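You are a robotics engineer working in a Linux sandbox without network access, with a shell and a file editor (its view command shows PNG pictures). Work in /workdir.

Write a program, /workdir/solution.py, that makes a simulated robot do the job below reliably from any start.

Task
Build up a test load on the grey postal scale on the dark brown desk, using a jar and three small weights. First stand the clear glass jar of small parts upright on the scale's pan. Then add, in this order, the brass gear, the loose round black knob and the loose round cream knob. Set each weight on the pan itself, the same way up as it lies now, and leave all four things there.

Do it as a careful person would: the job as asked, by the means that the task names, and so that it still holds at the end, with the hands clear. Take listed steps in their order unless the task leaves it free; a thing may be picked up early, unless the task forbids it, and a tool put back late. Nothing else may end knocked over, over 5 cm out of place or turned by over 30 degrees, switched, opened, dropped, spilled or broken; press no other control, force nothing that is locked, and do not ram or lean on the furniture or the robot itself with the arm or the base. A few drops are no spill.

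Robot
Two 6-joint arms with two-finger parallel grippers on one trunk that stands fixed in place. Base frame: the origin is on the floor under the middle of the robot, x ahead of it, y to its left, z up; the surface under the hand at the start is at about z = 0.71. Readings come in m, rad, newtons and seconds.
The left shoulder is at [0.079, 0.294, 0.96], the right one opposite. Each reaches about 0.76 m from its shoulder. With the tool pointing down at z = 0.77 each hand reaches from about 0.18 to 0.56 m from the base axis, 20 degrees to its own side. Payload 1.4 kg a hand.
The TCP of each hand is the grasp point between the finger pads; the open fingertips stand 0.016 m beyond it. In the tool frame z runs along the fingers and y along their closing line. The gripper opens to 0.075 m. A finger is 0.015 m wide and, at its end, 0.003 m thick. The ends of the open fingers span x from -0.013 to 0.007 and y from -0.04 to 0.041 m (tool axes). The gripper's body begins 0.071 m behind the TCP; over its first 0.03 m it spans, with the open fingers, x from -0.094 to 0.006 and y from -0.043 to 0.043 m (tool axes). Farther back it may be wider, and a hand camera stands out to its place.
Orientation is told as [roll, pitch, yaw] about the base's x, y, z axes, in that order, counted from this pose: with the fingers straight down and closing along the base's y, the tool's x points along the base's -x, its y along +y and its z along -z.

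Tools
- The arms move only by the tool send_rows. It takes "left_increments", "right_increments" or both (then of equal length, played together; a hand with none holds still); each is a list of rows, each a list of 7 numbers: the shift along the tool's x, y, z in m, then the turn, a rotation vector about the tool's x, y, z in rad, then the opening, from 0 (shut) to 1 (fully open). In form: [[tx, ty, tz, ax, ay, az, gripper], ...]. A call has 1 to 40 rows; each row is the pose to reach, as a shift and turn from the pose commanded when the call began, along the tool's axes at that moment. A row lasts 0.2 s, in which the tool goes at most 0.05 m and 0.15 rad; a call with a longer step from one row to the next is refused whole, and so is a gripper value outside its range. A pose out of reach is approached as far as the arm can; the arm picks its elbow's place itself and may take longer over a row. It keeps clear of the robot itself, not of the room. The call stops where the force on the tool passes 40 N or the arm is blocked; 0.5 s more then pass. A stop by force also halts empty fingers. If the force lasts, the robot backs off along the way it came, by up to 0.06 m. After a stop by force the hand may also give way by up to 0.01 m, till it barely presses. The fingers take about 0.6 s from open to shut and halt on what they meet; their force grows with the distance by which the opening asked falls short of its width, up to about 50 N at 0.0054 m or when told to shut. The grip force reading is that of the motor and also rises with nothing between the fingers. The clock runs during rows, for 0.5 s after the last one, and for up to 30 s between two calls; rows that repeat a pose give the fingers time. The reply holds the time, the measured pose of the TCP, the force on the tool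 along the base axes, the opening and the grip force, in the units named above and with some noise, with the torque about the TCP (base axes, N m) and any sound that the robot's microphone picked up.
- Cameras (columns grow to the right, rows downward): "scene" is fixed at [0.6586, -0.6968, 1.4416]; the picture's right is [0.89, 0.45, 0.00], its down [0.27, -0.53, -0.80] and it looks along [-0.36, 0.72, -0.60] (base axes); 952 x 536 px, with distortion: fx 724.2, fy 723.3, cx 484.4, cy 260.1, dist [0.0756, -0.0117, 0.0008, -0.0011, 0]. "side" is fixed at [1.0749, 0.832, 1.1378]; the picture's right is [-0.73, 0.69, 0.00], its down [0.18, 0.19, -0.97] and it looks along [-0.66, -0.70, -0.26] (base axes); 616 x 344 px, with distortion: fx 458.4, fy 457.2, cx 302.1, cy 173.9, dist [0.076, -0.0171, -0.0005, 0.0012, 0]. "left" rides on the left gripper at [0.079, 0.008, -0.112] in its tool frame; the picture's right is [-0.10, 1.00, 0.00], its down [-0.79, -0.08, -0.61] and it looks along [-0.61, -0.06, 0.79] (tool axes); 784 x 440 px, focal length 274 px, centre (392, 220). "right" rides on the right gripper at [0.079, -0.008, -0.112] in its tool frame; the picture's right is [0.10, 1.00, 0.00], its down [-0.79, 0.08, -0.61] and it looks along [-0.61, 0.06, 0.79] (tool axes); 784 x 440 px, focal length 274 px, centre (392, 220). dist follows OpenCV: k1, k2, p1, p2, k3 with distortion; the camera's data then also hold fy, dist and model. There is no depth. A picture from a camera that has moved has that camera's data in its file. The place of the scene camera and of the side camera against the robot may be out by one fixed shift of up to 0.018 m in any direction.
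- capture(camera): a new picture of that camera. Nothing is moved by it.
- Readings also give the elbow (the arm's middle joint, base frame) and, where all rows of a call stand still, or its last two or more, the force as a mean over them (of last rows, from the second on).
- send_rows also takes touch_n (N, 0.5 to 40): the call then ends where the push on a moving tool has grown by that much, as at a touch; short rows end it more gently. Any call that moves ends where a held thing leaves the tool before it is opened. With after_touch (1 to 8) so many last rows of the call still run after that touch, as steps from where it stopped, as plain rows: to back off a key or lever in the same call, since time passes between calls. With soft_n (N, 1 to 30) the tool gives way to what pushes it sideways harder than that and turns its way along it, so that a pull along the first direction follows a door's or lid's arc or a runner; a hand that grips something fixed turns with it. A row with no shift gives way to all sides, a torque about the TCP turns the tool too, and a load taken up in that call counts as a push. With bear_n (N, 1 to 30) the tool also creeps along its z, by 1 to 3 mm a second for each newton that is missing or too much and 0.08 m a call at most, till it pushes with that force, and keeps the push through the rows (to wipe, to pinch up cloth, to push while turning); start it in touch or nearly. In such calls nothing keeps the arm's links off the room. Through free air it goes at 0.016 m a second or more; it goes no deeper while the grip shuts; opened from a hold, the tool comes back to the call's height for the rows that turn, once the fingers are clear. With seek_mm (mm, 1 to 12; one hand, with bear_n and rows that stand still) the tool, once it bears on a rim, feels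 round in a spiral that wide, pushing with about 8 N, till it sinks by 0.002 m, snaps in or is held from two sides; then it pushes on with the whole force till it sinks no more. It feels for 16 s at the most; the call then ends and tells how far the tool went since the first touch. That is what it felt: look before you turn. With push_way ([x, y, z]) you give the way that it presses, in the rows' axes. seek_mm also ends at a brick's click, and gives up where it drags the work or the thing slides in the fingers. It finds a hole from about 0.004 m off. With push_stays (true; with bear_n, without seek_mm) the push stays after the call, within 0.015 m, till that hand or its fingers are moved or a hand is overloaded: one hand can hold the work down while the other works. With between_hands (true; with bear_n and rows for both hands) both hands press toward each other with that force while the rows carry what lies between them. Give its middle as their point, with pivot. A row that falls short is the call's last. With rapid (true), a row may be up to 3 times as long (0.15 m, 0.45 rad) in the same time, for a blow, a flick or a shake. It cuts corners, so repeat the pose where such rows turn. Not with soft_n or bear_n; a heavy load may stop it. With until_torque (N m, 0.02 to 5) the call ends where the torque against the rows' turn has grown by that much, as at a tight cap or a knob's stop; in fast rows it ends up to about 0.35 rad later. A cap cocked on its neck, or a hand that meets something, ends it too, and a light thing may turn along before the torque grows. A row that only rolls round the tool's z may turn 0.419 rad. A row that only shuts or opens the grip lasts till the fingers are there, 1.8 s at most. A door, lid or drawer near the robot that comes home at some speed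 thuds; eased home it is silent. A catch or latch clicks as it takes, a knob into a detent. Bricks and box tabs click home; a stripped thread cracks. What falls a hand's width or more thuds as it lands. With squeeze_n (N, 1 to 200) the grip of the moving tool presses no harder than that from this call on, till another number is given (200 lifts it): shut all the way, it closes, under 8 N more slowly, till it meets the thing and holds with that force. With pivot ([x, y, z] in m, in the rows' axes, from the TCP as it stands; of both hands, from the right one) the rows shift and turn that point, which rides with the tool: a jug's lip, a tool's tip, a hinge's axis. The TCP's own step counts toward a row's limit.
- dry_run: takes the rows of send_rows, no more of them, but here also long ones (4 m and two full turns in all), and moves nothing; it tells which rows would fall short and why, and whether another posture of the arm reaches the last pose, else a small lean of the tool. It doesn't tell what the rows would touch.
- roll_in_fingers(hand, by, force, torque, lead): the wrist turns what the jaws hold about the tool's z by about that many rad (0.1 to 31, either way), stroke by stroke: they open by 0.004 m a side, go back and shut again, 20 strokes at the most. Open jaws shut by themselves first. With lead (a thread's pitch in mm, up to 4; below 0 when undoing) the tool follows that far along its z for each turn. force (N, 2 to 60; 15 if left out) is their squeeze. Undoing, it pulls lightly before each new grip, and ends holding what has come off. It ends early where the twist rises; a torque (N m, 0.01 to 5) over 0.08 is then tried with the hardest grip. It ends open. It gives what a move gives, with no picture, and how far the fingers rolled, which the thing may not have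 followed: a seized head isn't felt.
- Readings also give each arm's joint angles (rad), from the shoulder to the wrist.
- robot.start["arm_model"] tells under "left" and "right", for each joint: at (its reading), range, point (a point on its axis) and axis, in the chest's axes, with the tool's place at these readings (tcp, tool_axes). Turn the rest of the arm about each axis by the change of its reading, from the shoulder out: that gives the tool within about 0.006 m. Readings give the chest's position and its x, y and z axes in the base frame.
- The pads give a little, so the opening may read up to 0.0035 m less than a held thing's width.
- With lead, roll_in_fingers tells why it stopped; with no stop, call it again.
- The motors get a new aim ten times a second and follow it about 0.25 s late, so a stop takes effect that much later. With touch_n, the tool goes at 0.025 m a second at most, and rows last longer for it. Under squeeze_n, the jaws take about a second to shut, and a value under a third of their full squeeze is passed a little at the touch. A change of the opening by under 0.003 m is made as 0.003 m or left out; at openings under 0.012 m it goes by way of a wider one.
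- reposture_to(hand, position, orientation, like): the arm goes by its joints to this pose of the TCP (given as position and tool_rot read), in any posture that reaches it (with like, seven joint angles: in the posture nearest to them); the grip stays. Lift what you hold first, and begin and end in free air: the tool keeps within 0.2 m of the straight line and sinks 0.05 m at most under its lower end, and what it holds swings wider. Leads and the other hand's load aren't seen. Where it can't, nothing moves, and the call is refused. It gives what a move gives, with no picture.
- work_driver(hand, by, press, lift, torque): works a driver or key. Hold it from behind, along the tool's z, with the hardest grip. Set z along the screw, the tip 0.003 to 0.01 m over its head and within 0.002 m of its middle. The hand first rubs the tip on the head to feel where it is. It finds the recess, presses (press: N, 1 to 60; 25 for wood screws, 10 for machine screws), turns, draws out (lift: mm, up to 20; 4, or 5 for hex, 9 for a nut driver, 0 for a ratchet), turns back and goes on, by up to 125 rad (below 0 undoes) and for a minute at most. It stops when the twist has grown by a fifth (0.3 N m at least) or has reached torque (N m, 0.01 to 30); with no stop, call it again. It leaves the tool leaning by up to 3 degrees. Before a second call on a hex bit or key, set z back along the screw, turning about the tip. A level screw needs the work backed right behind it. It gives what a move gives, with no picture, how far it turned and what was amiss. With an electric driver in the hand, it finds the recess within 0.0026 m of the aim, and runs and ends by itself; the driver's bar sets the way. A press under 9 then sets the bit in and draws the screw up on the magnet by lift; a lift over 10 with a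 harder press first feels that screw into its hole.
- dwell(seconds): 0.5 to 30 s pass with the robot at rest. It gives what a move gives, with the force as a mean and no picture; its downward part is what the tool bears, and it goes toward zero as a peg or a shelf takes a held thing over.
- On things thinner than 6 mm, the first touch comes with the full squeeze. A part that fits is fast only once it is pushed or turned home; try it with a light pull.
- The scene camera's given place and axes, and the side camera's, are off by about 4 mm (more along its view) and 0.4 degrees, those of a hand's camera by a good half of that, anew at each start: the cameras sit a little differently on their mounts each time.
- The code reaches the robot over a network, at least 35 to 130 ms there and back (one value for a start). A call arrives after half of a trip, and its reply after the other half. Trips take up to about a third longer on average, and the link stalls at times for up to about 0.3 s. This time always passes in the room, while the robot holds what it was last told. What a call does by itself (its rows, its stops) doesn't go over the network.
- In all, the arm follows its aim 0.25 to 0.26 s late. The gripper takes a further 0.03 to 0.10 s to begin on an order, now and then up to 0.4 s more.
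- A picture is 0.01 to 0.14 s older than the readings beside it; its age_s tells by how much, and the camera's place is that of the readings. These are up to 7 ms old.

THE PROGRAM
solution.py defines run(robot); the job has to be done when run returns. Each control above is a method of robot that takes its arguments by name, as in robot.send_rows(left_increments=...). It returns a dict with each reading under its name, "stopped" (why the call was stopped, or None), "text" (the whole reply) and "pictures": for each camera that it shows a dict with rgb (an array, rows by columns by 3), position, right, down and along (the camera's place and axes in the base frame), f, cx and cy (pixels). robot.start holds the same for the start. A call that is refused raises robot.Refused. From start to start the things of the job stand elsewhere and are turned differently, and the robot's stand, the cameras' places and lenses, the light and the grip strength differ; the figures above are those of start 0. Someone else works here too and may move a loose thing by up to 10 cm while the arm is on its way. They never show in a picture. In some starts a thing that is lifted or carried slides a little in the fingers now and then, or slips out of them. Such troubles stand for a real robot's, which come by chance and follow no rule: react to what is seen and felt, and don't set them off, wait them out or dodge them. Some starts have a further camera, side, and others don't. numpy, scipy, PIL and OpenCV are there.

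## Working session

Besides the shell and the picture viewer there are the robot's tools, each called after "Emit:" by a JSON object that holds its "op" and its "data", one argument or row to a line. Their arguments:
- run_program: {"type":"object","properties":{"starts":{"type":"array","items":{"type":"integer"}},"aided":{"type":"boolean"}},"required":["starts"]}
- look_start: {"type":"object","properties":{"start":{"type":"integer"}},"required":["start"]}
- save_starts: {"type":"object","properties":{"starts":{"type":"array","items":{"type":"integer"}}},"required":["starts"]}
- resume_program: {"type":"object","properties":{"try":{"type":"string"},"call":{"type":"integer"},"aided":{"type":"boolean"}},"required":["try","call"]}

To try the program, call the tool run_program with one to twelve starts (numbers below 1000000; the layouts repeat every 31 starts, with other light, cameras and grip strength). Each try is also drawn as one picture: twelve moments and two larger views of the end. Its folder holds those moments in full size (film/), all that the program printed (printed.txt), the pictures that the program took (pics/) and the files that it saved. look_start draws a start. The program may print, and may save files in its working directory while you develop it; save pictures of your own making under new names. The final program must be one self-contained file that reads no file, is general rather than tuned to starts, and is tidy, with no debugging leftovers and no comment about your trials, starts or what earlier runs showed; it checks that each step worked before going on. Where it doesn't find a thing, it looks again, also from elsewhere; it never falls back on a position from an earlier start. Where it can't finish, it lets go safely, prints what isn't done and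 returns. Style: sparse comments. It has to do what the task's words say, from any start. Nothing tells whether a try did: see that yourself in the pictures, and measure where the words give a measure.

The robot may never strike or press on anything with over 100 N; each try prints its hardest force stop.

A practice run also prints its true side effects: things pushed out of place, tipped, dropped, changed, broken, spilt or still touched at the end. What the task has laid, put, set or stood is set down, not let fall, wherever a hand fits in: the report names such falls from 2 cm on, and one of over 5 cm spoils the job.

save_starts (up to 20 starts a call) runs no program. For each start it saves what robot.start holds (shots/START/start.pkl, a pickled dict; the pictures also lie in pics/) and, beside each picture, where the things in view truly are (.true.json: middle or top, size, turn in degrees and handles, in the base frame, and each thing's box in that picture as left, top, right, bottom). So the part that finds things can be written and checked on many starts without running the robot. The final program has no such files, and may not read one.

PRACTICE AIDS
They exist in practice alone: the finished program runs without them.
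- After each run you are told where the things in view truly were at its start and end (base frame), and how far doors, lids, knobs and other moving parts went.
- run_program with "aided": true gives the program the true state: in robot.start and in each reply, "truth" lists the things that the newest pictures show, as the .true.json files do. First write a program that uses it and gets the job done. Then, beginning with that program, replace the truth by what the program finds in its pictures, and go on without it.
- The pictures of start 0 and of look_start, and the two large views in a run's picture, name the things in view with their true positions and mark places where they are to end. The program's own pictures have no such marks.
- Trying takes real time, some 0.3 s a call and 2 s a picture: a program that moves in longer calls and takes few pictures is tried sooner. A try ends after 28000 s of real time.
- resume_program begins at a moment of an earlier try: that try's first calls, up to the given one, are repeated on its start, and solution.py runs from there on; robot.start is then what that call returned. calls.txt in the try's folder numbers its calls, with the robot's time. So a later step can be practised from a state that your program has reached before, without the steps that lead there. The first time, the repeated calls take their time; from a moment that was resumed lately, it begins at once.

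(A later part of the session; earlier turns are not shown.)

View /workdir/v/a.jpg

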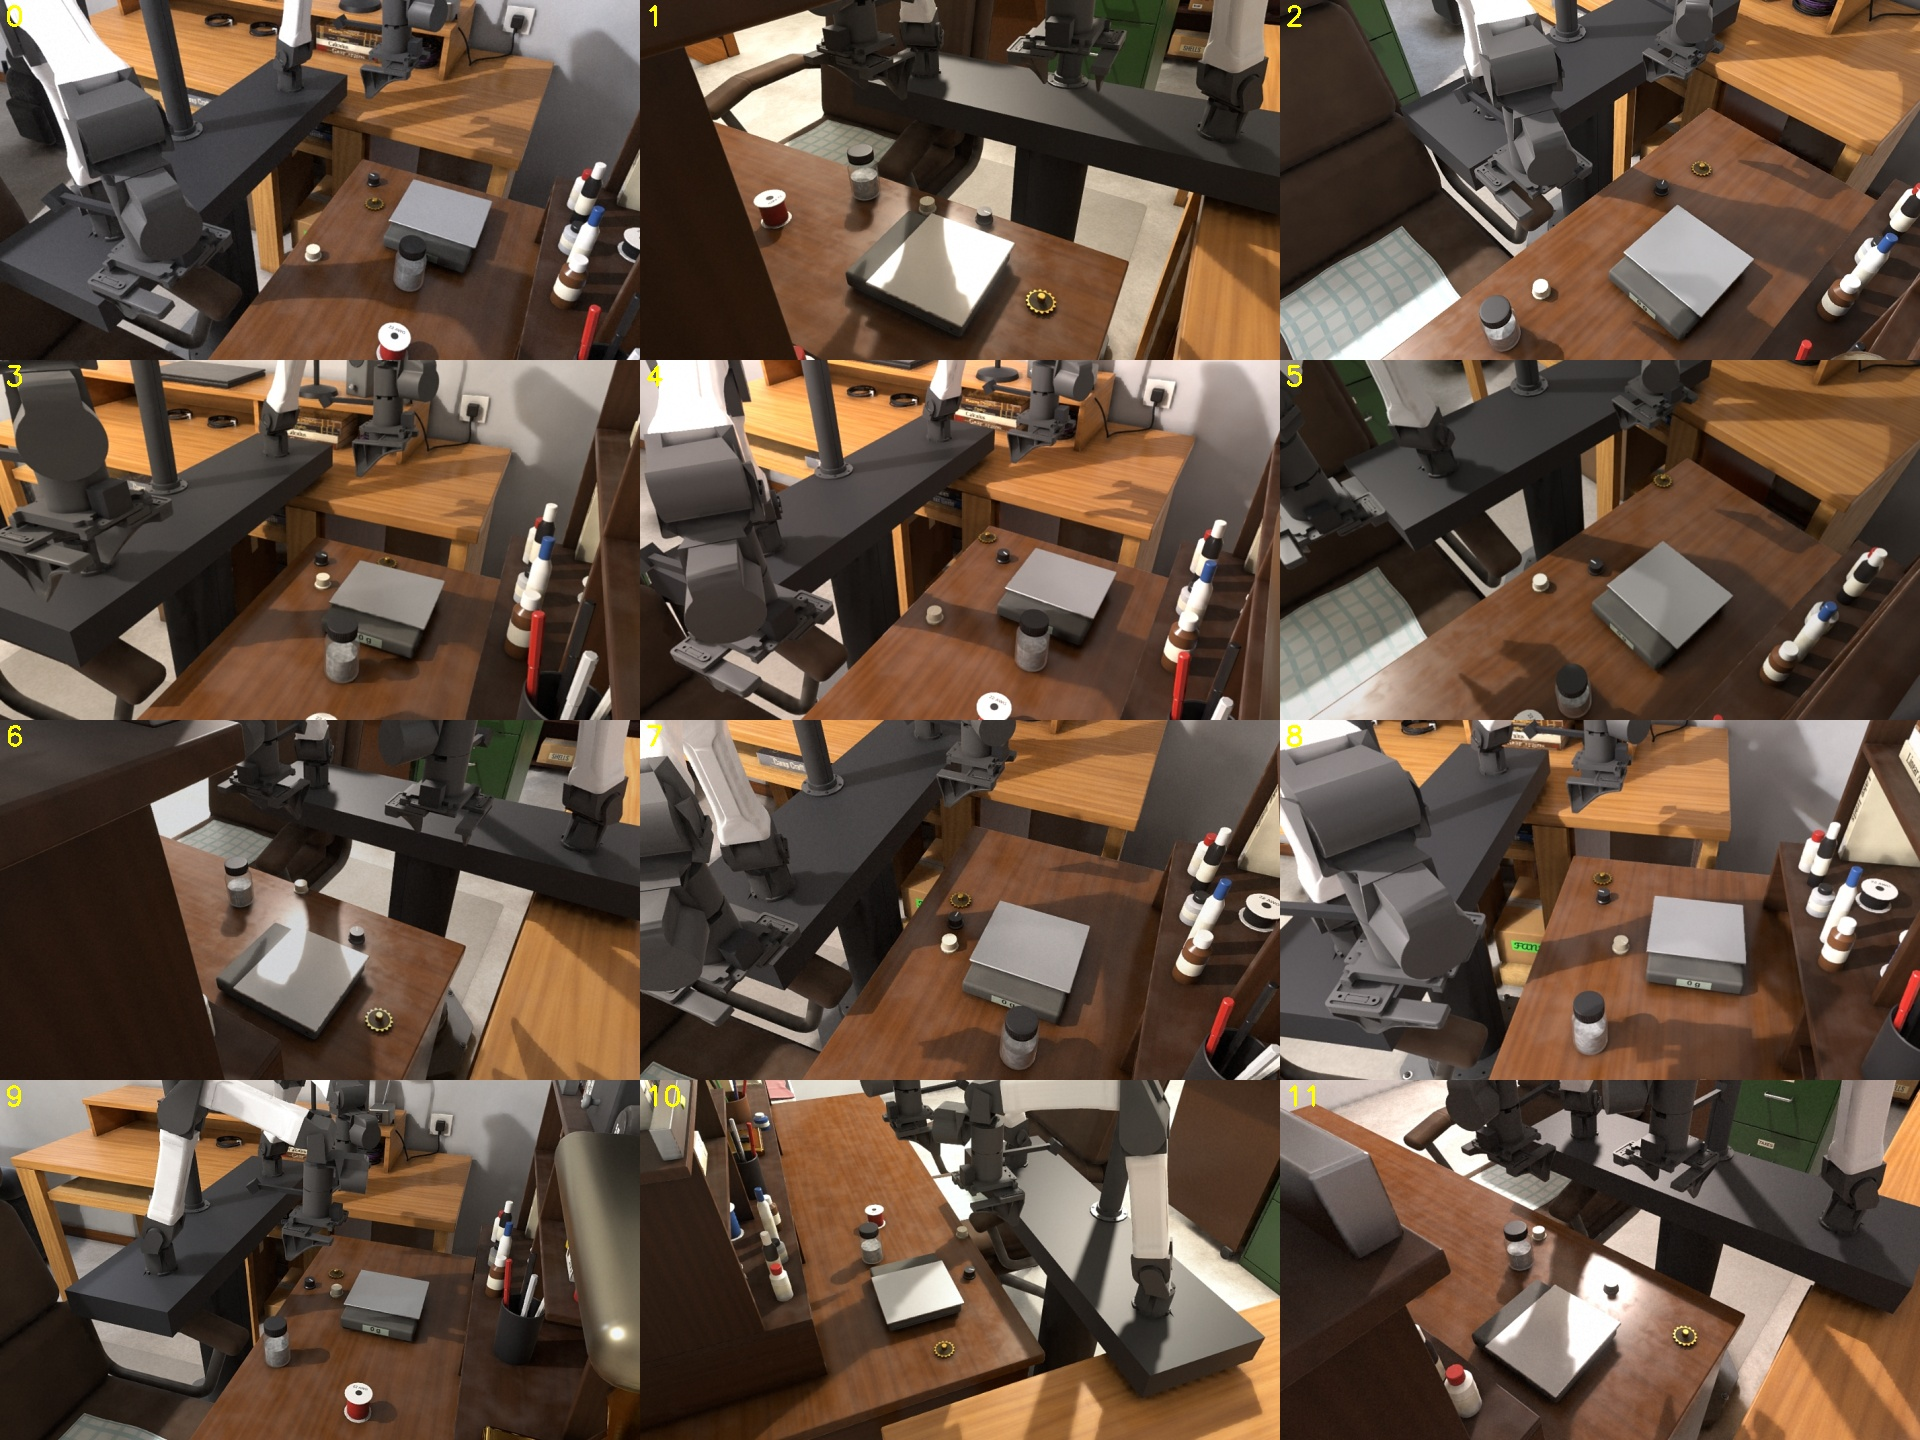

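View /workdir/v/b.jpg

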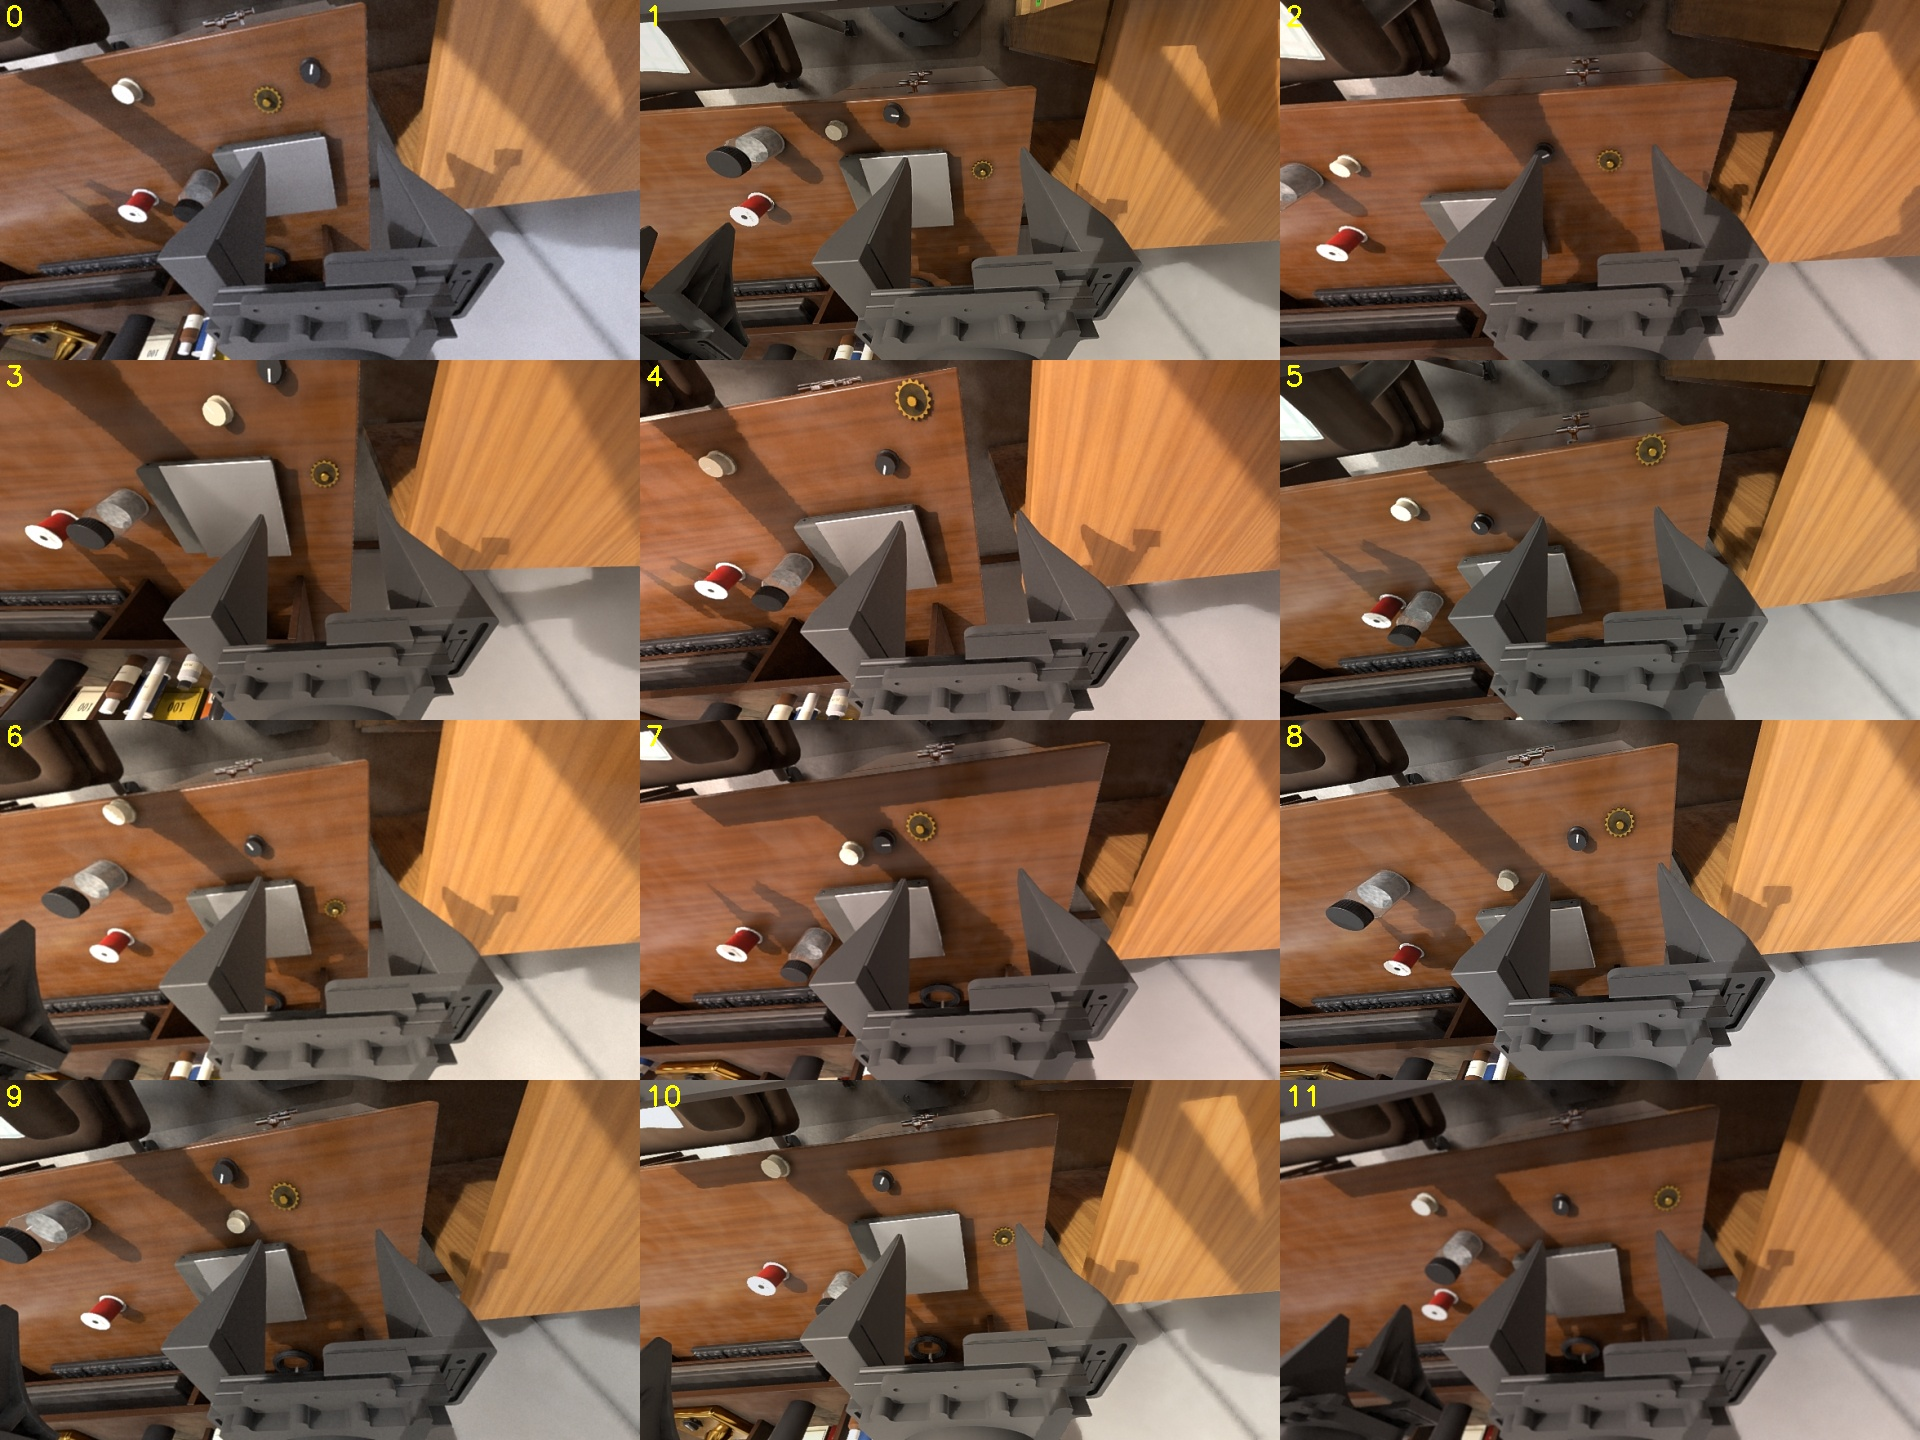

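```bash
cd /workdir; cat > calib0.py <<'E'
import json,pickle,numpy as np
from scipy.optimize import least_squares
from scipy.spatial.transform import Rotation as Rot
np.set_printoptions(precision=1,suppress=True)
def pts(t):
    c=np.array(t['centre']);s=np.array(t['size'])/2
    return c
for s in range(20):
    d=pickle.load(open(f'shots/{s}/start.pkl','rb'))
    out=[]
    for cam in ['left','right']:
        p=d['pictures'][cam]
        th=[t for t in json.load(open(f'shots/{s}/pics/000_{cam}.true.json'))['things'] if t.get('box') and t['name'] in('brass gear','spare knob','wire spool','parts jar','bottle of cement','tin of flux','bottle of varnish')]
        th=[t for t in th if t['box'][0]>0 and t['box'][2]<783 and t['box'][1]>0 and t['box'][3]<439]
        if len(th)<3: continue
        P=np.array([t['centre'] for t in th]);U=np.array([[(t['box'][0]+t['box'][2])/2,(t['box'][1]+t['box'][3])/2] for t in th])
        R=np.array([p['right'],p['down'],p['along']]).T
        tcp=np.array(d[cam+'_position'])
        def res(x):
            E=Rot.from_rotvec(x[:3]).as_matrix()
            c=tcp+E@(p['position']-tcp)+x[3:]
            q=(P-c)@(E@R)
            return np.r_[(q[:,:2]/q[:,2:]*p['f']+[p['cx'],p['cy']]-U).ravel(),x[3:]/0.01]
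        r=least_squares(res,np.zeros(6))
        out.append(f"{cam} n={len(th)} rot {np.degrees(r.x[:3])} t {r.x[3:]*1000} rms {np.sqrt(np.mean(r.fun**2)):.1f}")
    print(s,' | '.join(out))
E
python3 calib0.py
cat > crop.py <<'E'
import json,pickle,numpy as np,cv2,sys
cam=sys.argv[1];rows=[]
for s in map(int,sys.argv[3:]):
    d=pickle.load(open(f'shots/{s}/start.pkl','rb'))
    im=d['pictures'][cam]['rgb'][:,:,::-1]
    col=[]
    for t in json.load(open(f'shots/{s}/pics/000_{cam}.true.json'))['things']:
        if t['name'] in('brass gear','spare knob','parts jar') and t.get('box'):
            b=t['box'];c=((b[0]+b[2])/2,(b[1]+b[3])/2);w=int(max(b[2]-b[0],b[3]-b[1])*1.3)
            col.append(cv2.resize(cv2.getRectSubPix(np.ascontiguousarray(im),(w,w),c),(160,160),interpolation=cv2.INTER_CUBIC))
    while len(col)<4: col.append(np.zeros((160,160,3),np.uint8))
    rows.append(np.vstack(col))
n=len(rows)//2
cv2.imwrite(sys.argv[2],np.vstack([np.hstack(rows[:n]),np.hstack(rows[n:])]))
E
python3 crop.py scene v/a.jpg $(seq 0 19); cat shots/0/pics/000_left.true.json
```

```text
0 left n=5 rot [-0.3 -3.  -3.3] t [10.6 -2.3  1.5] rms 0.6 | right n=4 rot [ 2.8 -3.6  1. ] t [ 9.3 -2.3 -9.7] rms 1.0
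1 left n=5 rot [4.3 1.9 3.1] t [-8.5  1.9 -0.1] rms 0.7 | right n=5 rot [-0.2 -2.1 -2.9] t [-5.1  0.1 -1.1] rms 0.4
2 left n=4 rot [2.4 2.4 3. ] t [0.9 7.  8.9] rms 0.4 | right n=4 rot [ 1.8  1.4 -0.4] t [-1.3 -5.  -7.5] rms 0.4
3 left n=5 rot [-1.5 -3.8  2.1] t [ -1.4 -11.5   4.2] rms 0.8 | right n=7 rot [ 2.6 -2.1  0.5] t [  5.9  -4.6 -11.9] rms 0.8
4 left n=5 rot [ 0.3  1.7 -2.1] t [ 6.   3.7 -4.3] rms 0.5
5 left n=5 rot [ 3.1  2.  -2. ] t [7.6 8.2 6.8] rms 0.7 | right n=4 rot [-0.5 -0.3 -0. ] t [ 5.7  7.  -3.9] rms 1.7
6 left n=5 rot [ 2.5  0.3 -1. ] t [-2.2 -2.7  2.2] rms 1.2 | right n=5 rot [-1.4 -2.6  2.3] t [-6.8 -1.  -9.8] rms 1.5
7 left n=5 rot [-0.4  1.7 -0.7] t [6.2 0.1 0.4] rms 0.4 | right n=5 rot [  5.9 -10.1  -1.3] t [-23.5   4.5 -51.7] rms 3.9
8 left n=4 rot [ 1.8 -0.1 -1.7] t [ 0.1 -7.9  8.9] rms 0.6 | right n=5 rot [3.  2.4 0.5] t [ 5.8 37.1  0.8] rms 2.2
9 left n=4 rot [ 1.6  0.5 -2.6] t [-1.7  0.9  4. ] rms 0.4 | right n=5 rot [0.8 1.1 0.9] t [-11.1  -6.8  -0.9] rms 0.5
10 left n=5 rot [ 1.7  1.8 -0.4] t [5.1 2.7 7.3] rms 0.7 | right n=4 rot [1.7 1.6 2.7] t [ 3.5 -5.3  0.5] rms 0.4
11 left n=5 rot [-1.   0.9 -3.1] t [2.1 0.1 1.9] rms 0.8 | right n=5 rot [-1.1 -1.9  2.1] t [-9.4 -7.2 -5.1] rms 1.3
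12 left n=4 rot [3.6 6.3 0.3] t [7.5 6.4 5.3] rms 0.5 | right n=6 rot [ 0.4  0.2 -4.1] t [ 2.2 -1.7  1.9] rms 0.9
13 left n=5 rot [ 0.6 -1.1  0.2] t [ 3.2 -5.1  1.8] rms 0.7 | right n=4 rot [ 0.7  1.2 -2.3] t [ 9.   0.5 -5. ] rms 0.4
14 left n=4 rot [-2.3 -1.3 -4.2] t [-1.3 -7.1  1.6] rms 0.9 | right n=5 rot [-0.3 -5.6  2.7] t [-7.4  6.6 -3.5] rms 1.1
15 left n=5 rot [ 3.3  0.7 -1.5] t [-3.2  6.4 -2.2] rms 0.6 | right n=5 rot [ 0.2 -3.7 -0.9] t [-13.4   5.6 -13.9] rms 2.0
16 left n=5 rot [ 1.3  6.8 -0.6] t [19.7  0.4  3.5] rms 1.1
17 left n=6 rot [-1.5 -1.   0.7] t [ 9.1 -6.4  2. ] rms 1.3 | right n=5 rot [ 2.3 -7.2  0.2] t [-16.9  -3.5 -12.5] rms 1.8
18 left n=5 rot [ 3.5 -0.7  1.6] t [ 0.9 -2.4  0.4] rms 0.5 | right n=5 rot [-2.5  0.9  2.2] t [-7.2 -2.3 -3.7] rms 0.4
19 right n=5 rot [ 2.8 -0.6  1.7] t [-2.  -2.8 -3.8] rms 0.7
{"time_s": 0.0, "things": [{"name": "parts jar", "centre": [0.522, -0.062, 0.76], "size": [0.056, 0.056, 0.1], "yaw": 162.0, "tilt": 0, "foot_top_z": [0.71, 0.81], "box": [211, 207, 270, 273]}, {"name": "postal scale pan", "top": [0.53, 0.122, 0.751], "size": [0.17, 0.15], "yaw": 0.0}, {"name": "brass gear", "centre": [0.379, 0.118, 0.719], "size": [0.044, 0.044, 0.018], "yaw": 26.0, "tilt": 0, "foot_top_z": [0.71, 0.728], "box": [311, 104, 345, 139]}, {"name": "spare knob", "centre": [0.346, 0.195, 0.721], "size": [0.034, 0.034, 0.022], "yaw": 71.0, "tilt": 0, "foot_top_z": [0.71, 0.732], "box": [367, 70, 395, 103]}, {"name": "spare knob", "centre": [0.329, -0.087, 0.721], "size": [0.034, 0.034, 0.022], "yaw": -105.0, "tilt": 0, "foot_top_z": [0.71, 0.732], "box": [138, 95, 177, 127]}, {"name": "postal scale", "centre": [0.53, 0.1, 0.73], "size": [0.18, 0.205, 0.041], "yaw": 0.0, "tilt": 0, "foot_top_z": [0.71, 0.751], "box": [260, 160, 412, 265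]}, {"name": "desk left writing slide", "centre": [0.534, 0.05, 0.661], "handles": [[0.284, 0.05, 0.661]], "moves": "slides", "axis": [-1.0, 0.0, 0.0], "now": 0.0, "shut_open": [0.0, 0.3]}, {"name": "wire spool", "centre": [0.55, -0.223, 0.735], "size": [0.052, 0.052, 0.05], "yaw": 0.0, "tilt": 0, "foot_top_z": [0.71, 0.76], "box": [145, 231, 195, 271]}, {"name": "bottle of cement", "centre": [0.76, 0.09, 0.912], "size": [0.03, 0.03, 0.075], "yaw": -90.0, "tilt": 0, "foot_top_z": [0.875, 0.95]}]}
```

View /workdir/v/a.jpg

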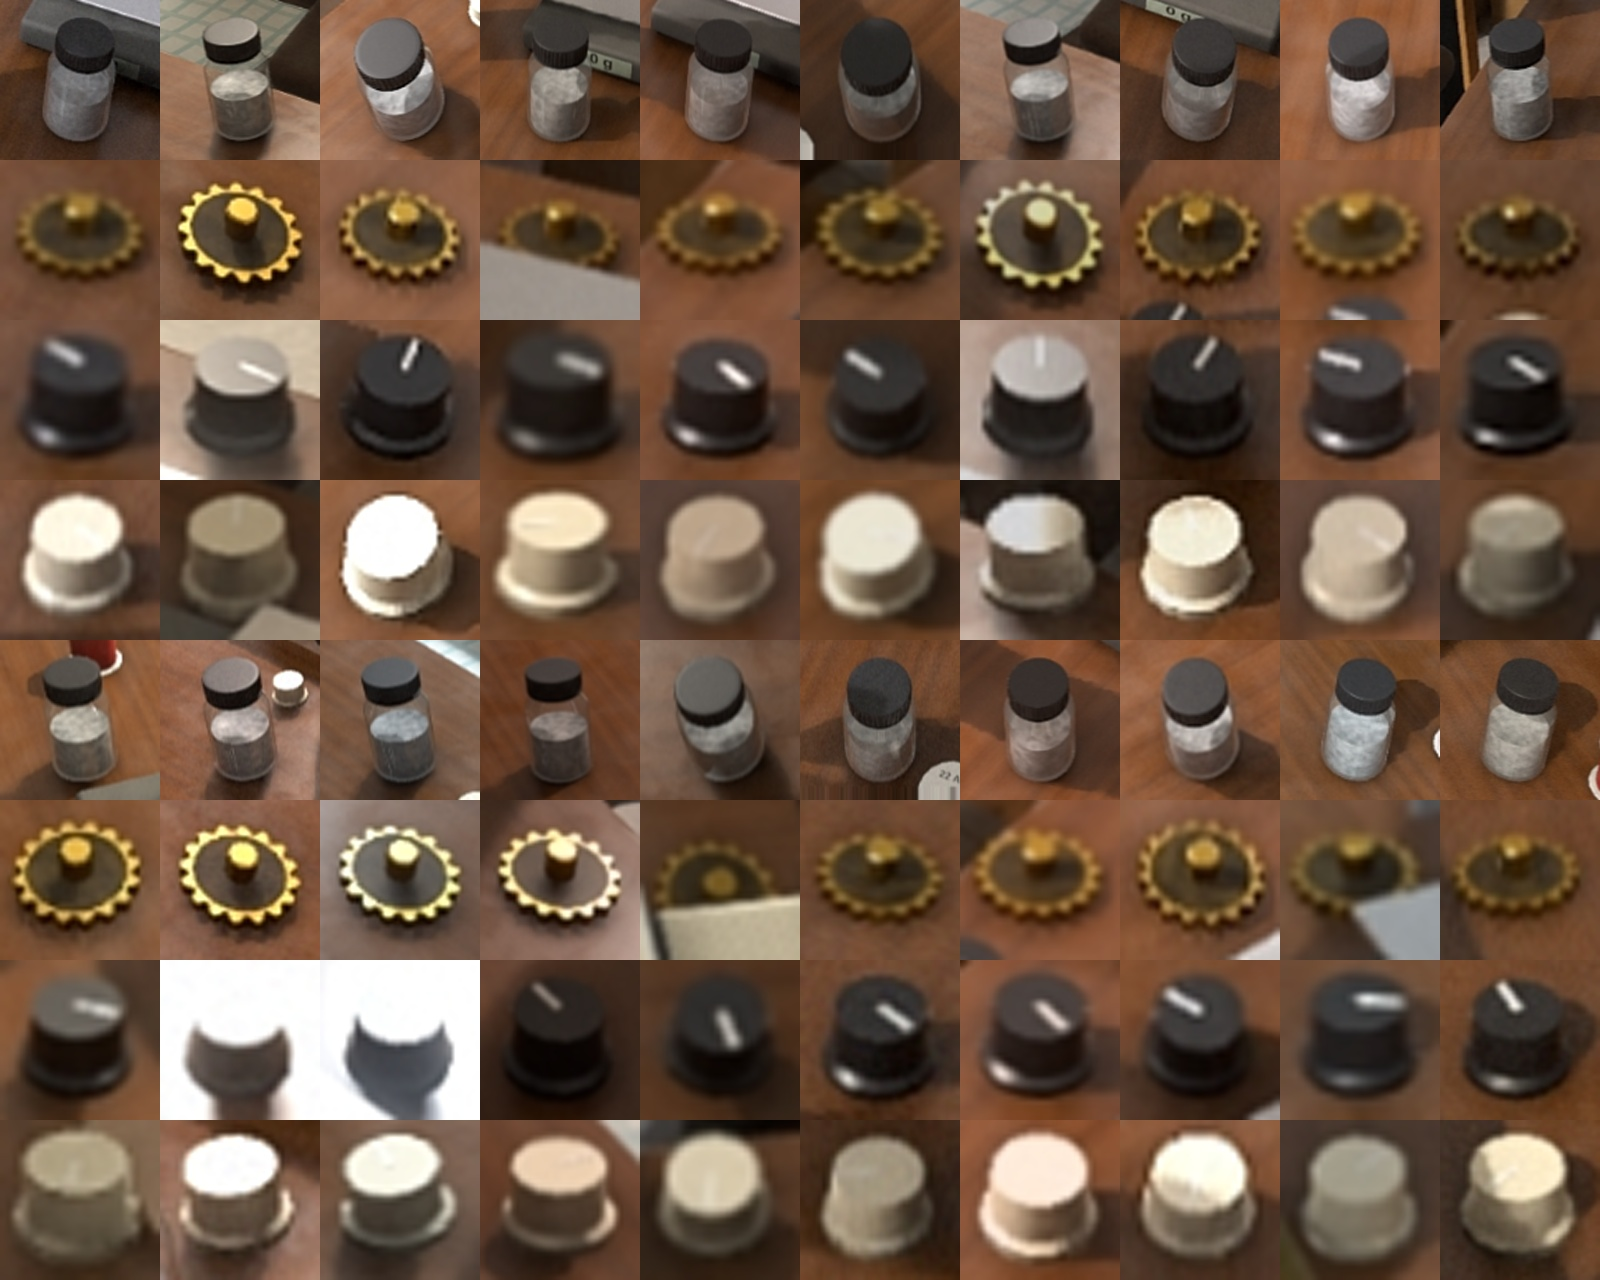

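```bash
cd /workdir; cat > kin.py <<'E'
import numpy as np,pickle
from scipy.spatial.transform import Rotation as Rot
from scipy.optimize import least_squares
DOWN=np.diag([-1.,1,-1])
def rv(v): return Rot.from_rotvec(v).as_matrix()
class Kin:
    def __init__(s,start,side):
        m=start['arm_model'][side];s.c=np.array(start['chest position'])
        k=[0,1,3,4,5,6]
        s.q0=np.array(m['at'])[k];s.rng=np.array(m['range'])[k];s.pt=np.array(m['point'])[k]+s.c;s.ax=np.array(m['axis'])[k]
        s.ax/=np.linalg.norm(s.ax,axis=1)[:,None]
        s.p0=np.array(m['tcp'])+s.c;s.R0=np.array(m['tool_axes']).T
    def fk(s,q):
        R=np.eye(3);t=np.zeros(3);J=[]
        for a,p,d in zip(s.ax,s.pt,q-s.q0):
            J.append((R@a,R@p+t))
            E=rv(a*d);t=t+R@(p-E@p);R=R@E
        return R@s.p0+t,R@s.R0,J
    def ik(s,p,R,q=None):
        q=s.q0.copy() if q is None else q.copy()
        for i in range(60):
            a,b,J=s.fk(q)
            e=np.r_[p-a,0.3*Rot.from_matrix(R@b.T).as_rotvec()]
            if np.abs(e).max()<1e-4:break
            M=np.array([np.r_[np.cross(x,a-o),0.3*x] for x,o in J]).T
            d=np.linalg.solve(M.T@M+1e-4*np.eye(6),M.T@e)
            q=np.clip(q+d*min(1,0.4/np.abs(d).max()),s.rng[:,0],s.rng[:,1])
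        return q,np.linalg.norm(e)
def orient(yaw,tilt): return rv([0,0,yaw])@rv([0,-tilt,0])@DOWN
if __name__=='__main__':
    np.set_printoptions(precision=3,suppress=True)
    d=pickle.load(open('shots/0/start.pkl','rb'));K=Kin(d,'left')
    print(K.R0, Rot.from_euler('xyz',d['left_tool_rot']).as_matrix()@DOWN)
    for z in(0.72,0.77,0.85,0.9,0.95,1.0):
        for tilt in(-30,-15,0,10,20,30,40,50):
            ok=[r for r in np.arange(0.1,0.8,0.01) if K.ik(np.array([0.06+r,0.3,z]),orient(0,np.radians(tilt)))[1]<1e-3]
            print(z,tilt,'%.2f-%.2f'%(min(ok),max(ok)) if ok else None,end=' | ')
        print()
    import json
    for s in range(20):
        th=json.load(open(f'shots/{s}/pics/000_left.true.json'))['things']
        o=[]
        for t in th[:5]:
            c=np.array(t.get('centre',t.get('top')))[:2]
            o.append('%s L%.2f R%.2f'%(t['name'][-4:],np.linalg.norm(c-[.06,.3]),np.linalg.norm(c-[.06,-.3])))
        print(s,' | '.join(o))
E
python3 kin.py
```

```text
[[-1.     0.002 -0.013]
 [ 0.001  1.     0.011]
 [ 0.013  0.011 -1.   ]] [[-1.     0.002 -0.013]
 [ 0.002  1.     0.011]
 [ 0.013  0.011 -1.   ]]
0.72 -30 0.10-0.36 | 0.72 -15 0.10-0.43 | 0.72 0 0.10-0.49 | 0.72 10 0.11-0.53 | 0.72 20 0.15-0.57 | 0.72 30 0.19-0.61 | 0.72 40 0.23-0.65 | 0.72 50 0.27-0.69 | 
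0.77 -30 0.10-0.35 | 0.77 -15 0.10-0.42 | 0.77 0 0.10-0.49 | 0.77 10 0.10-0.53 | 0.77 20 0.13-0.57 | 0.77 30 0.18-0.61 | 0.77 40 0.23-0.65 | 0.77 50 0.26-0.69 | 
0.85 -30 0.10-0.31 | 0.85 -15 0.10-0.39 | 0.85 0 0.10-0.47 | 0.85 10 0.10-0.51 | 0.85 20 0.10-0.56 | 0.85 30 0.10-0.60 | 0.85 40 0.12-0.64 | 0.85 50 0.21-0.68 | 
0.9 -30 0.10-0.26 | 0.9 -15 0.10-0.36 | 0.9 0 0.10-0.45 | 0.9 10 0.10-0.50 | 0.9 20 0.10-0.54 | 0.9 30 0.10-0.59 | 0.9 40 0.10-0.63 | 0.9 50 0.14-0.67 | 
0.95 -30 0.10-0.17 | 0.95 -15 0.10-0.30 | 0.95 0 0.10-0.41 | 0.95 10 0.10-0.47 | 0.95 20 0.10-0.52 | 0.95 30 0.10-0.57 | 0.95 40 0.10-0.61 | 0.95 50 0.10-0.66 | 
1.0 -30 None | 1.0 -15 None | 1.0 0 0.10-0.35 | 1.0 10 0.10-0.43 | 1.0 20 0.10-0.49 | 1.0 30 0.10-0.54 | 1.0 40 0.10-0.59 | 1.0 50 0.10-0.64 | 
0  jar L0.59 R0.52 |  pan L0.50 R0.63 | gear L0.37 R0.53 | knob L0.30 R0.57 | knob L0.47 R0.34
1  jar L0.63 R0.28 |  pan L0.51 R0.49 | gear L0.41 R0.57 | knob L0.41 R0.37 | knob L0.51 R0.32
2  jar L0.92 R0.42 |  pan L0.71 R0.47 | gear L0.46 R0.45 | knob L0.53 R0.36 | knob L0.82 R0.35
3  jar L0.65 R0.41 |  pan L0.53 R0.51 | gear L0.41 R0.57 | knob L0.32 R0.44 | knob L0.41 R0.40
4  jar L0.69 R0.50 |  pan L0.55 R0.56 | gear L0.30 R0.49 | knob L0.39 R0.48 | knob L0.56 R0.31
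5  jar L0.84 R0.50 |  pan L0.63 R0.50 | gear L0.30 R0.48 | knob L0.57 R0.34 | knob L0.64 R0.27
6  jar L0.68 R0.34 |  pan L0.57 R0.54 | gear L0.51 R0.62 | knob L0.44 R0.43 | knob L0.55 R0.26
7  jar L0.80 R0.46 |  pan L0.62 R0.44 | gear L0.45 R0.33 | knob L0.51 R0.31 | knob L0.57 R0.29
8  jar L0.72 R0.36 |  pan L0.64 R0.57 | gear L0.37 R0.50 | knob L0.42 R0.46 | knob L0.56 R0.43
9  jar L0.70 R0.29 |  pan L0.60 R0.52 | gear L0.42 R0.44 | knob L0.44 R0.35 | knob L0.50 R0.41
10  jar L0.68 R0.45 |  pan L0.50 R0.48 | gear L0.40 R0.58 | knob L0.43 R0.34 | knob L0.56 R0.21
11  jar L0.62 R0.33 |  pan L0.55 R0.53 | gear L0.32 R0.55 | knob L0.42 R0.39 | knob L0.60 R0.24
12  jar L0.67 R0.36 |  pan L0.52 R0.61 | gear L0.33 R0.59 | knob L0.41 R0.49 | knob L0.58 R0.39
13  jar L0.82 R0.41 |  pan L0.66 R0.49 | gear L0.44 R0.36 | knob L0.53 R0.38 | knob L0.64 R0.26
14  jar L0.66 R0.37 |  pan L0.55 R0.57 | gear L0.45 R0.65 | knob L0.35 R0.45 | knob L0.46 R0.33
15  jar L0.89 R0.46 |  pan L0.67 R0.48 | gear L0.50 R0.52 | knob L0.53 R0.37 | knob L0.61 R0.35
16  jar L0.63 R0.38 |  pan L0.48 R0.53 | gear L0.29 R0.51 | knob L0.35 R0.46 | knob L0.42 R0.38
17  jar L0.68 R0.39 |  pan L0.55 R0.57 | gear L0.39 R0.51 | knob L0.46 R0.44 | knob L0.46 R0.35
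18  jar L0.84 R0.42 |  pan L0.63 R0.50 | gear L0.50 R0.51 | knob L0.42 R0.46 | knob L0.53 R0.27
19  jar L0.65 R0.37 |  pan L0.49 R0.55 | gear L0.27 R0.52 | knob L0.40 R0.37 | knob L0.43 R0.30
```

```bash
cd /workdir; cat > probe_lib.py <<'E'
import numpy as np,pickle,time
from scipy.spatial.transform import Rotation as Rot
np.set_printoptions(precision=4,suppress=True,linewidth=200)
DOWN=np.diag([-1.,1,-1])
def rv(v): return Rot.from_rotvec(v).as_matrix()
def lg(R): return Rot.from_matrix(R).as_rotvec()
def orient(yaw,tilt): return rv([0,0,yaw])@rv([0,-tilt,0])@DOWN
class H:
    def __init__(s,robot,side):
        s.r=robot;s.s=side;s.take(robot.start);s.cp=s.p.copy();s.cR=s.R.copy();s.g=1.0
    def take(s,o):
        s.o=o;s.p=np.array(o[s.s+'_position']);s.R=Rot.from_euler('xyz',o[s.s+'_tool_rot']).as_matrix()@DOWN
    def go(s,p=None,R=None,g=None,step=0.03,hold=0,**k):
        p=s.cp if p is None else np.array(p,float);R=s.cR if R is None else R
        if g is not None:s.g=g
        d=s.cR.T@(p-s.cp);w=lg(s.cR.T@R)
        n=int(max(1,np.ceil(np.linalg.norm(d)/step),np.ceil(np.linalg.norm(w)/0.12)))
        rows=[[*map(float,d*i/n),*map(float,w*i/n),s.g] for i in range(1,n+1)]
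        rows+=[rows[-1]]*hold
        t=time.time()
        o=s.r.send_rows(**{s.s+'_increments':rows},**k);s.cp=p;s.cR=R;s.take(o)
        print(s.s,'t%.1f'%o['clock'],'cmd',p,'err mm',(s.p-p)*1000,'deg',np.degrees(lg(s.R@R.T)).round(2),'F',o[s.s+'_force'],'w',o[s.s+'_gripper_width'],o[s.s+'_grasp_force'],o['stopped'],list(o['pictures']),'%.1fs'%(time.time()-t))
        return o
E
cat probe_lib.py > solution.py; cat >> solution.py <<'E'
def run(robot):
    print([a for a in dir(robot) if a[0]!='_'])
    shots=[]
    def cap(c):
        o=robot.capture(camera=c);shots.append(o);return o
    h=H(robot,'right')
    R=orient(0.6,0.4)
    o=h.go([0.329,-0.087,0.85],R);print(o['text']);print(o.keys())
    o=cap('right');print(o['text'],o.keys());print(o.get('truth'))
    h.go(hold=3)
    h.go([0.329,-0.087,0.79]);cap('right');cap('scene');cap('side')
    h.go([0.329,-0.087,0.77]);cap('right')
    h.go([0.38,-0.2,0.79])
    for i in range(4): h.go(h.cp+[0.002,0,0])
    for i in range(4): h.go(h.cp+[0,0.002,0])
    for i in range(4): h.go(h.cp+[0,0,0.002])
    for i in range(6): h.go(h.cp+[0,0,-0.002])
    h.go([0.38,-0.2,0.75])
    o=h.go([0.38,-0.2,0.70],touch_n=3,step=0.005);print(o['text'])
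    cap('right');cap('scene');cap('side')
    o=h.go(hold=3);print(o['text'])
    h.go(h.cp+[0,0,0.05])
    h.go(g=0,hold=3);cap('right');cap('scene')
    pickle.dump(shots,open('shots.pkl','wb'))
E
```

```text
(no output)
```

Emit:
{"op": "run_program", "data": {
  "starts": [0],
  "aided": true
}}

```text
start 0: the program ran to its end; ended at 34 s after 38 calls; force stops 0; side effects: none; picture: runs/002_start0/film.png
truly, at the start (base frame, m): parts jar middle [0.522, -0.062, 0.76], turned 162.0 degrees; postal scale pan top [0.53, 0.122, 0.751], turned 0.0 degrees; brass gear middle [0.379, 0.118, 0.719], turned 26.0 degrees; spare knob middle [0.346, 0.195, 0.721], turned 71.0 degrees; spare knob middle [0.329, -0.087, 0.721], turned -105.0 degrees; postal scale middle [0.53, 0.1, 0.73], turned 0.0 degrees; desk left writing slide middle [0.534, 0.05, 0.661], slid to 0.0 (shut 0.0, open 0.3); wire spool middle [0.55, -0.223, 0.735], turned 0.0 degrees; bottle of cement middle [0.76, 0.09, 0.912], turned -90.0 degrees
truly, at the end (base frame, m): parts jar middle [0.522, -0.062, 0.76], turned 162.0 degrees; postal scale pan top [0.53, 0.122, 0.751], turned 0.0 degrees; brass gear middle [0.379, 0.118, 0.719], turned 26.0 degrees; spare knob middle [0.346, 0.195, 0.721], turned 71.0 degrees; spare knob middle [0.326, -0.138, 0.721], turned -103.0 degrees; wire spool middle [0.55, -0.223, 0.735], turned 0.0 degrees; postal scale middle [0.53, 0.1, 0.73], turned 0.0 degrees; desk left top drawer middle [0.504, 0.05, 0.557], slid to 0.0 (shut 0.0, open 0.38); bottle of varnish middle [0.76, -0.14, 0.917], turned -90.0 degrees; oil pen middle [0.765, -0.09, 0.942], turned -90.0 degrees; tin of flux middle [0.76, -0.025, 0.9], turned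 -90.0 degrees; bottle of cement middle [0.76, 0.09, 0.912], turned -90.0 degrees
truly, parts that move: desk left writing slide slides from 0 (shut) to 300 (open) mm: 0 at the start, 0 to 0 on the way, 0 at the end; desk left top drawer slides from 0 (shut) to 380 (open) mm: 0 at the start, 0 to 0 on the way, 0 at the end
 2.3] w 0.075 0.0 None [] 1.2s
right t28.3 cmd [ 0.38 -0.2   0.7 ] err mm [ 2.   0.7 21.5] deg [-0.1  -0.69 -0.2 ] F [1.4, 0.5, 1.0] w 0.075 0.1 stopped in row 9 (right hand): the force on the tool changed by as much as was asked; the commanded pose now lies on the row's line, as far along as the tool got [] 2.9s
clock: 28.3
left_position: [0.3336, 0.209, 0.9671]
left_tool_rot: [0.011, 0.013, 0.0]
left_force: [-0.2, -0.5, -0.4]
left_wrist_torque: [0.02, 0.05, -0.01]
left_gripper_width: 0.075
left_grasp_force: 0.0
left_joint angles: [0.283, 0.236, 0.0, 1.614, 1.307, 1.578, 0.283]
left_elbow: [0.139, 0.2769, 1.2171]
right_position: [0.382, -0.1993, 0.7215]
right_tool_rot: [-0.009, -0.409, 0.6]
right_force: [1.4, 0.5, 1.0]
right_wrist_torque: [0.07, 0.11, 0.05]
right_gripper_width: 0.075
right_grasp_force: 0.1
right_joint angles: [0.283, 0.574, 0.0, 2.309, -0.134, 1.456, -0.293]
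right_elbow: [0.217, -0.254, 1.1821]
right joints allow a turn about the tool's z of: [2.443, -1.745]
chest position: [-0.0002, -0.0, 0.9599]
chest axes: [[1.0, 0.0, 0.0], [0.0, 1.0, 0.0], [0.0, 0.0, 1.0]]
stopped in row 9 (right hand): the force on the tool changed by as much as was asked; the commanded pose now lies on the row's line, as far along as the tool got
right t30.3 cmd [ 0.38 -0.2   0.7 ] err mm [ 2.   0.4 21.5] deg [ 0.04 -0.53 -0.17] F [0.4, 0.9, 0.8] w 0.075 0.1 None [] 1.9s
clock: 30.3
left_position: [0.3336, 0.209, 0.9671]
left_tool_rot: [0.011, 0.013, 0.0]
left_force: [-0.6, 0.0, -1.1]
left_mean force: [0.02, -0.02, -0.22]
left_wrist_torque: [-0.02, 0.0, 0.01]
left_gripper_width: 0.075
left_grasp_force: 0.1
left_joint angles: [0.283, 0.236, 0.0, 1.614, 1.307, 1.578, 0.283]
left_elbow: [0.139, 0.2769, 1.2171]
right_position: [0.382, -0.1996, 0.7215]
right_tool_rot: [-0.005, -0.408, 0.599]
right_force: [0.4, 0.9, 0.8]
right_mean force: [0.32, 0.77, -0.1]
right_wrist_torque: [-0.05, -0.09, -0.04]
right_gripper_width: 0.075
right_grasp_force: 0.1
right_joint angles: [0.281, 0.574, 0.0, 2.309, -0.134, 1.452, -0.293]
right_elbow: [0.2172, -0.2551, 1.1818]
right joints allow a turn about the tool's z of: [2.443, -1.745]
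chest position: [-0.0002, -0.0, 0.9599]
chest axes: [[1.0, 0.0, 0.0], [0.0, 1.0, 0.0], [0.0, 0.0, 1.0]]
right t31.4 cmd [ 0.38 -0.2   0.75] err mm [-5.2 -2.2 15.6] deg [-0.27  0.58 -0.13] F [2.1, 0.9, -4.1] w 0.075 0.1 None [] 1.3s
right t33.2 cmd [ 0.38 -0.2   0.75] err mm [-5.2 -2.2 16.6] deg [-0.36  0.72 -0.24] F [0.0, -0.2, -2.0] w 0.0 38.6 None [] 2.0s
```

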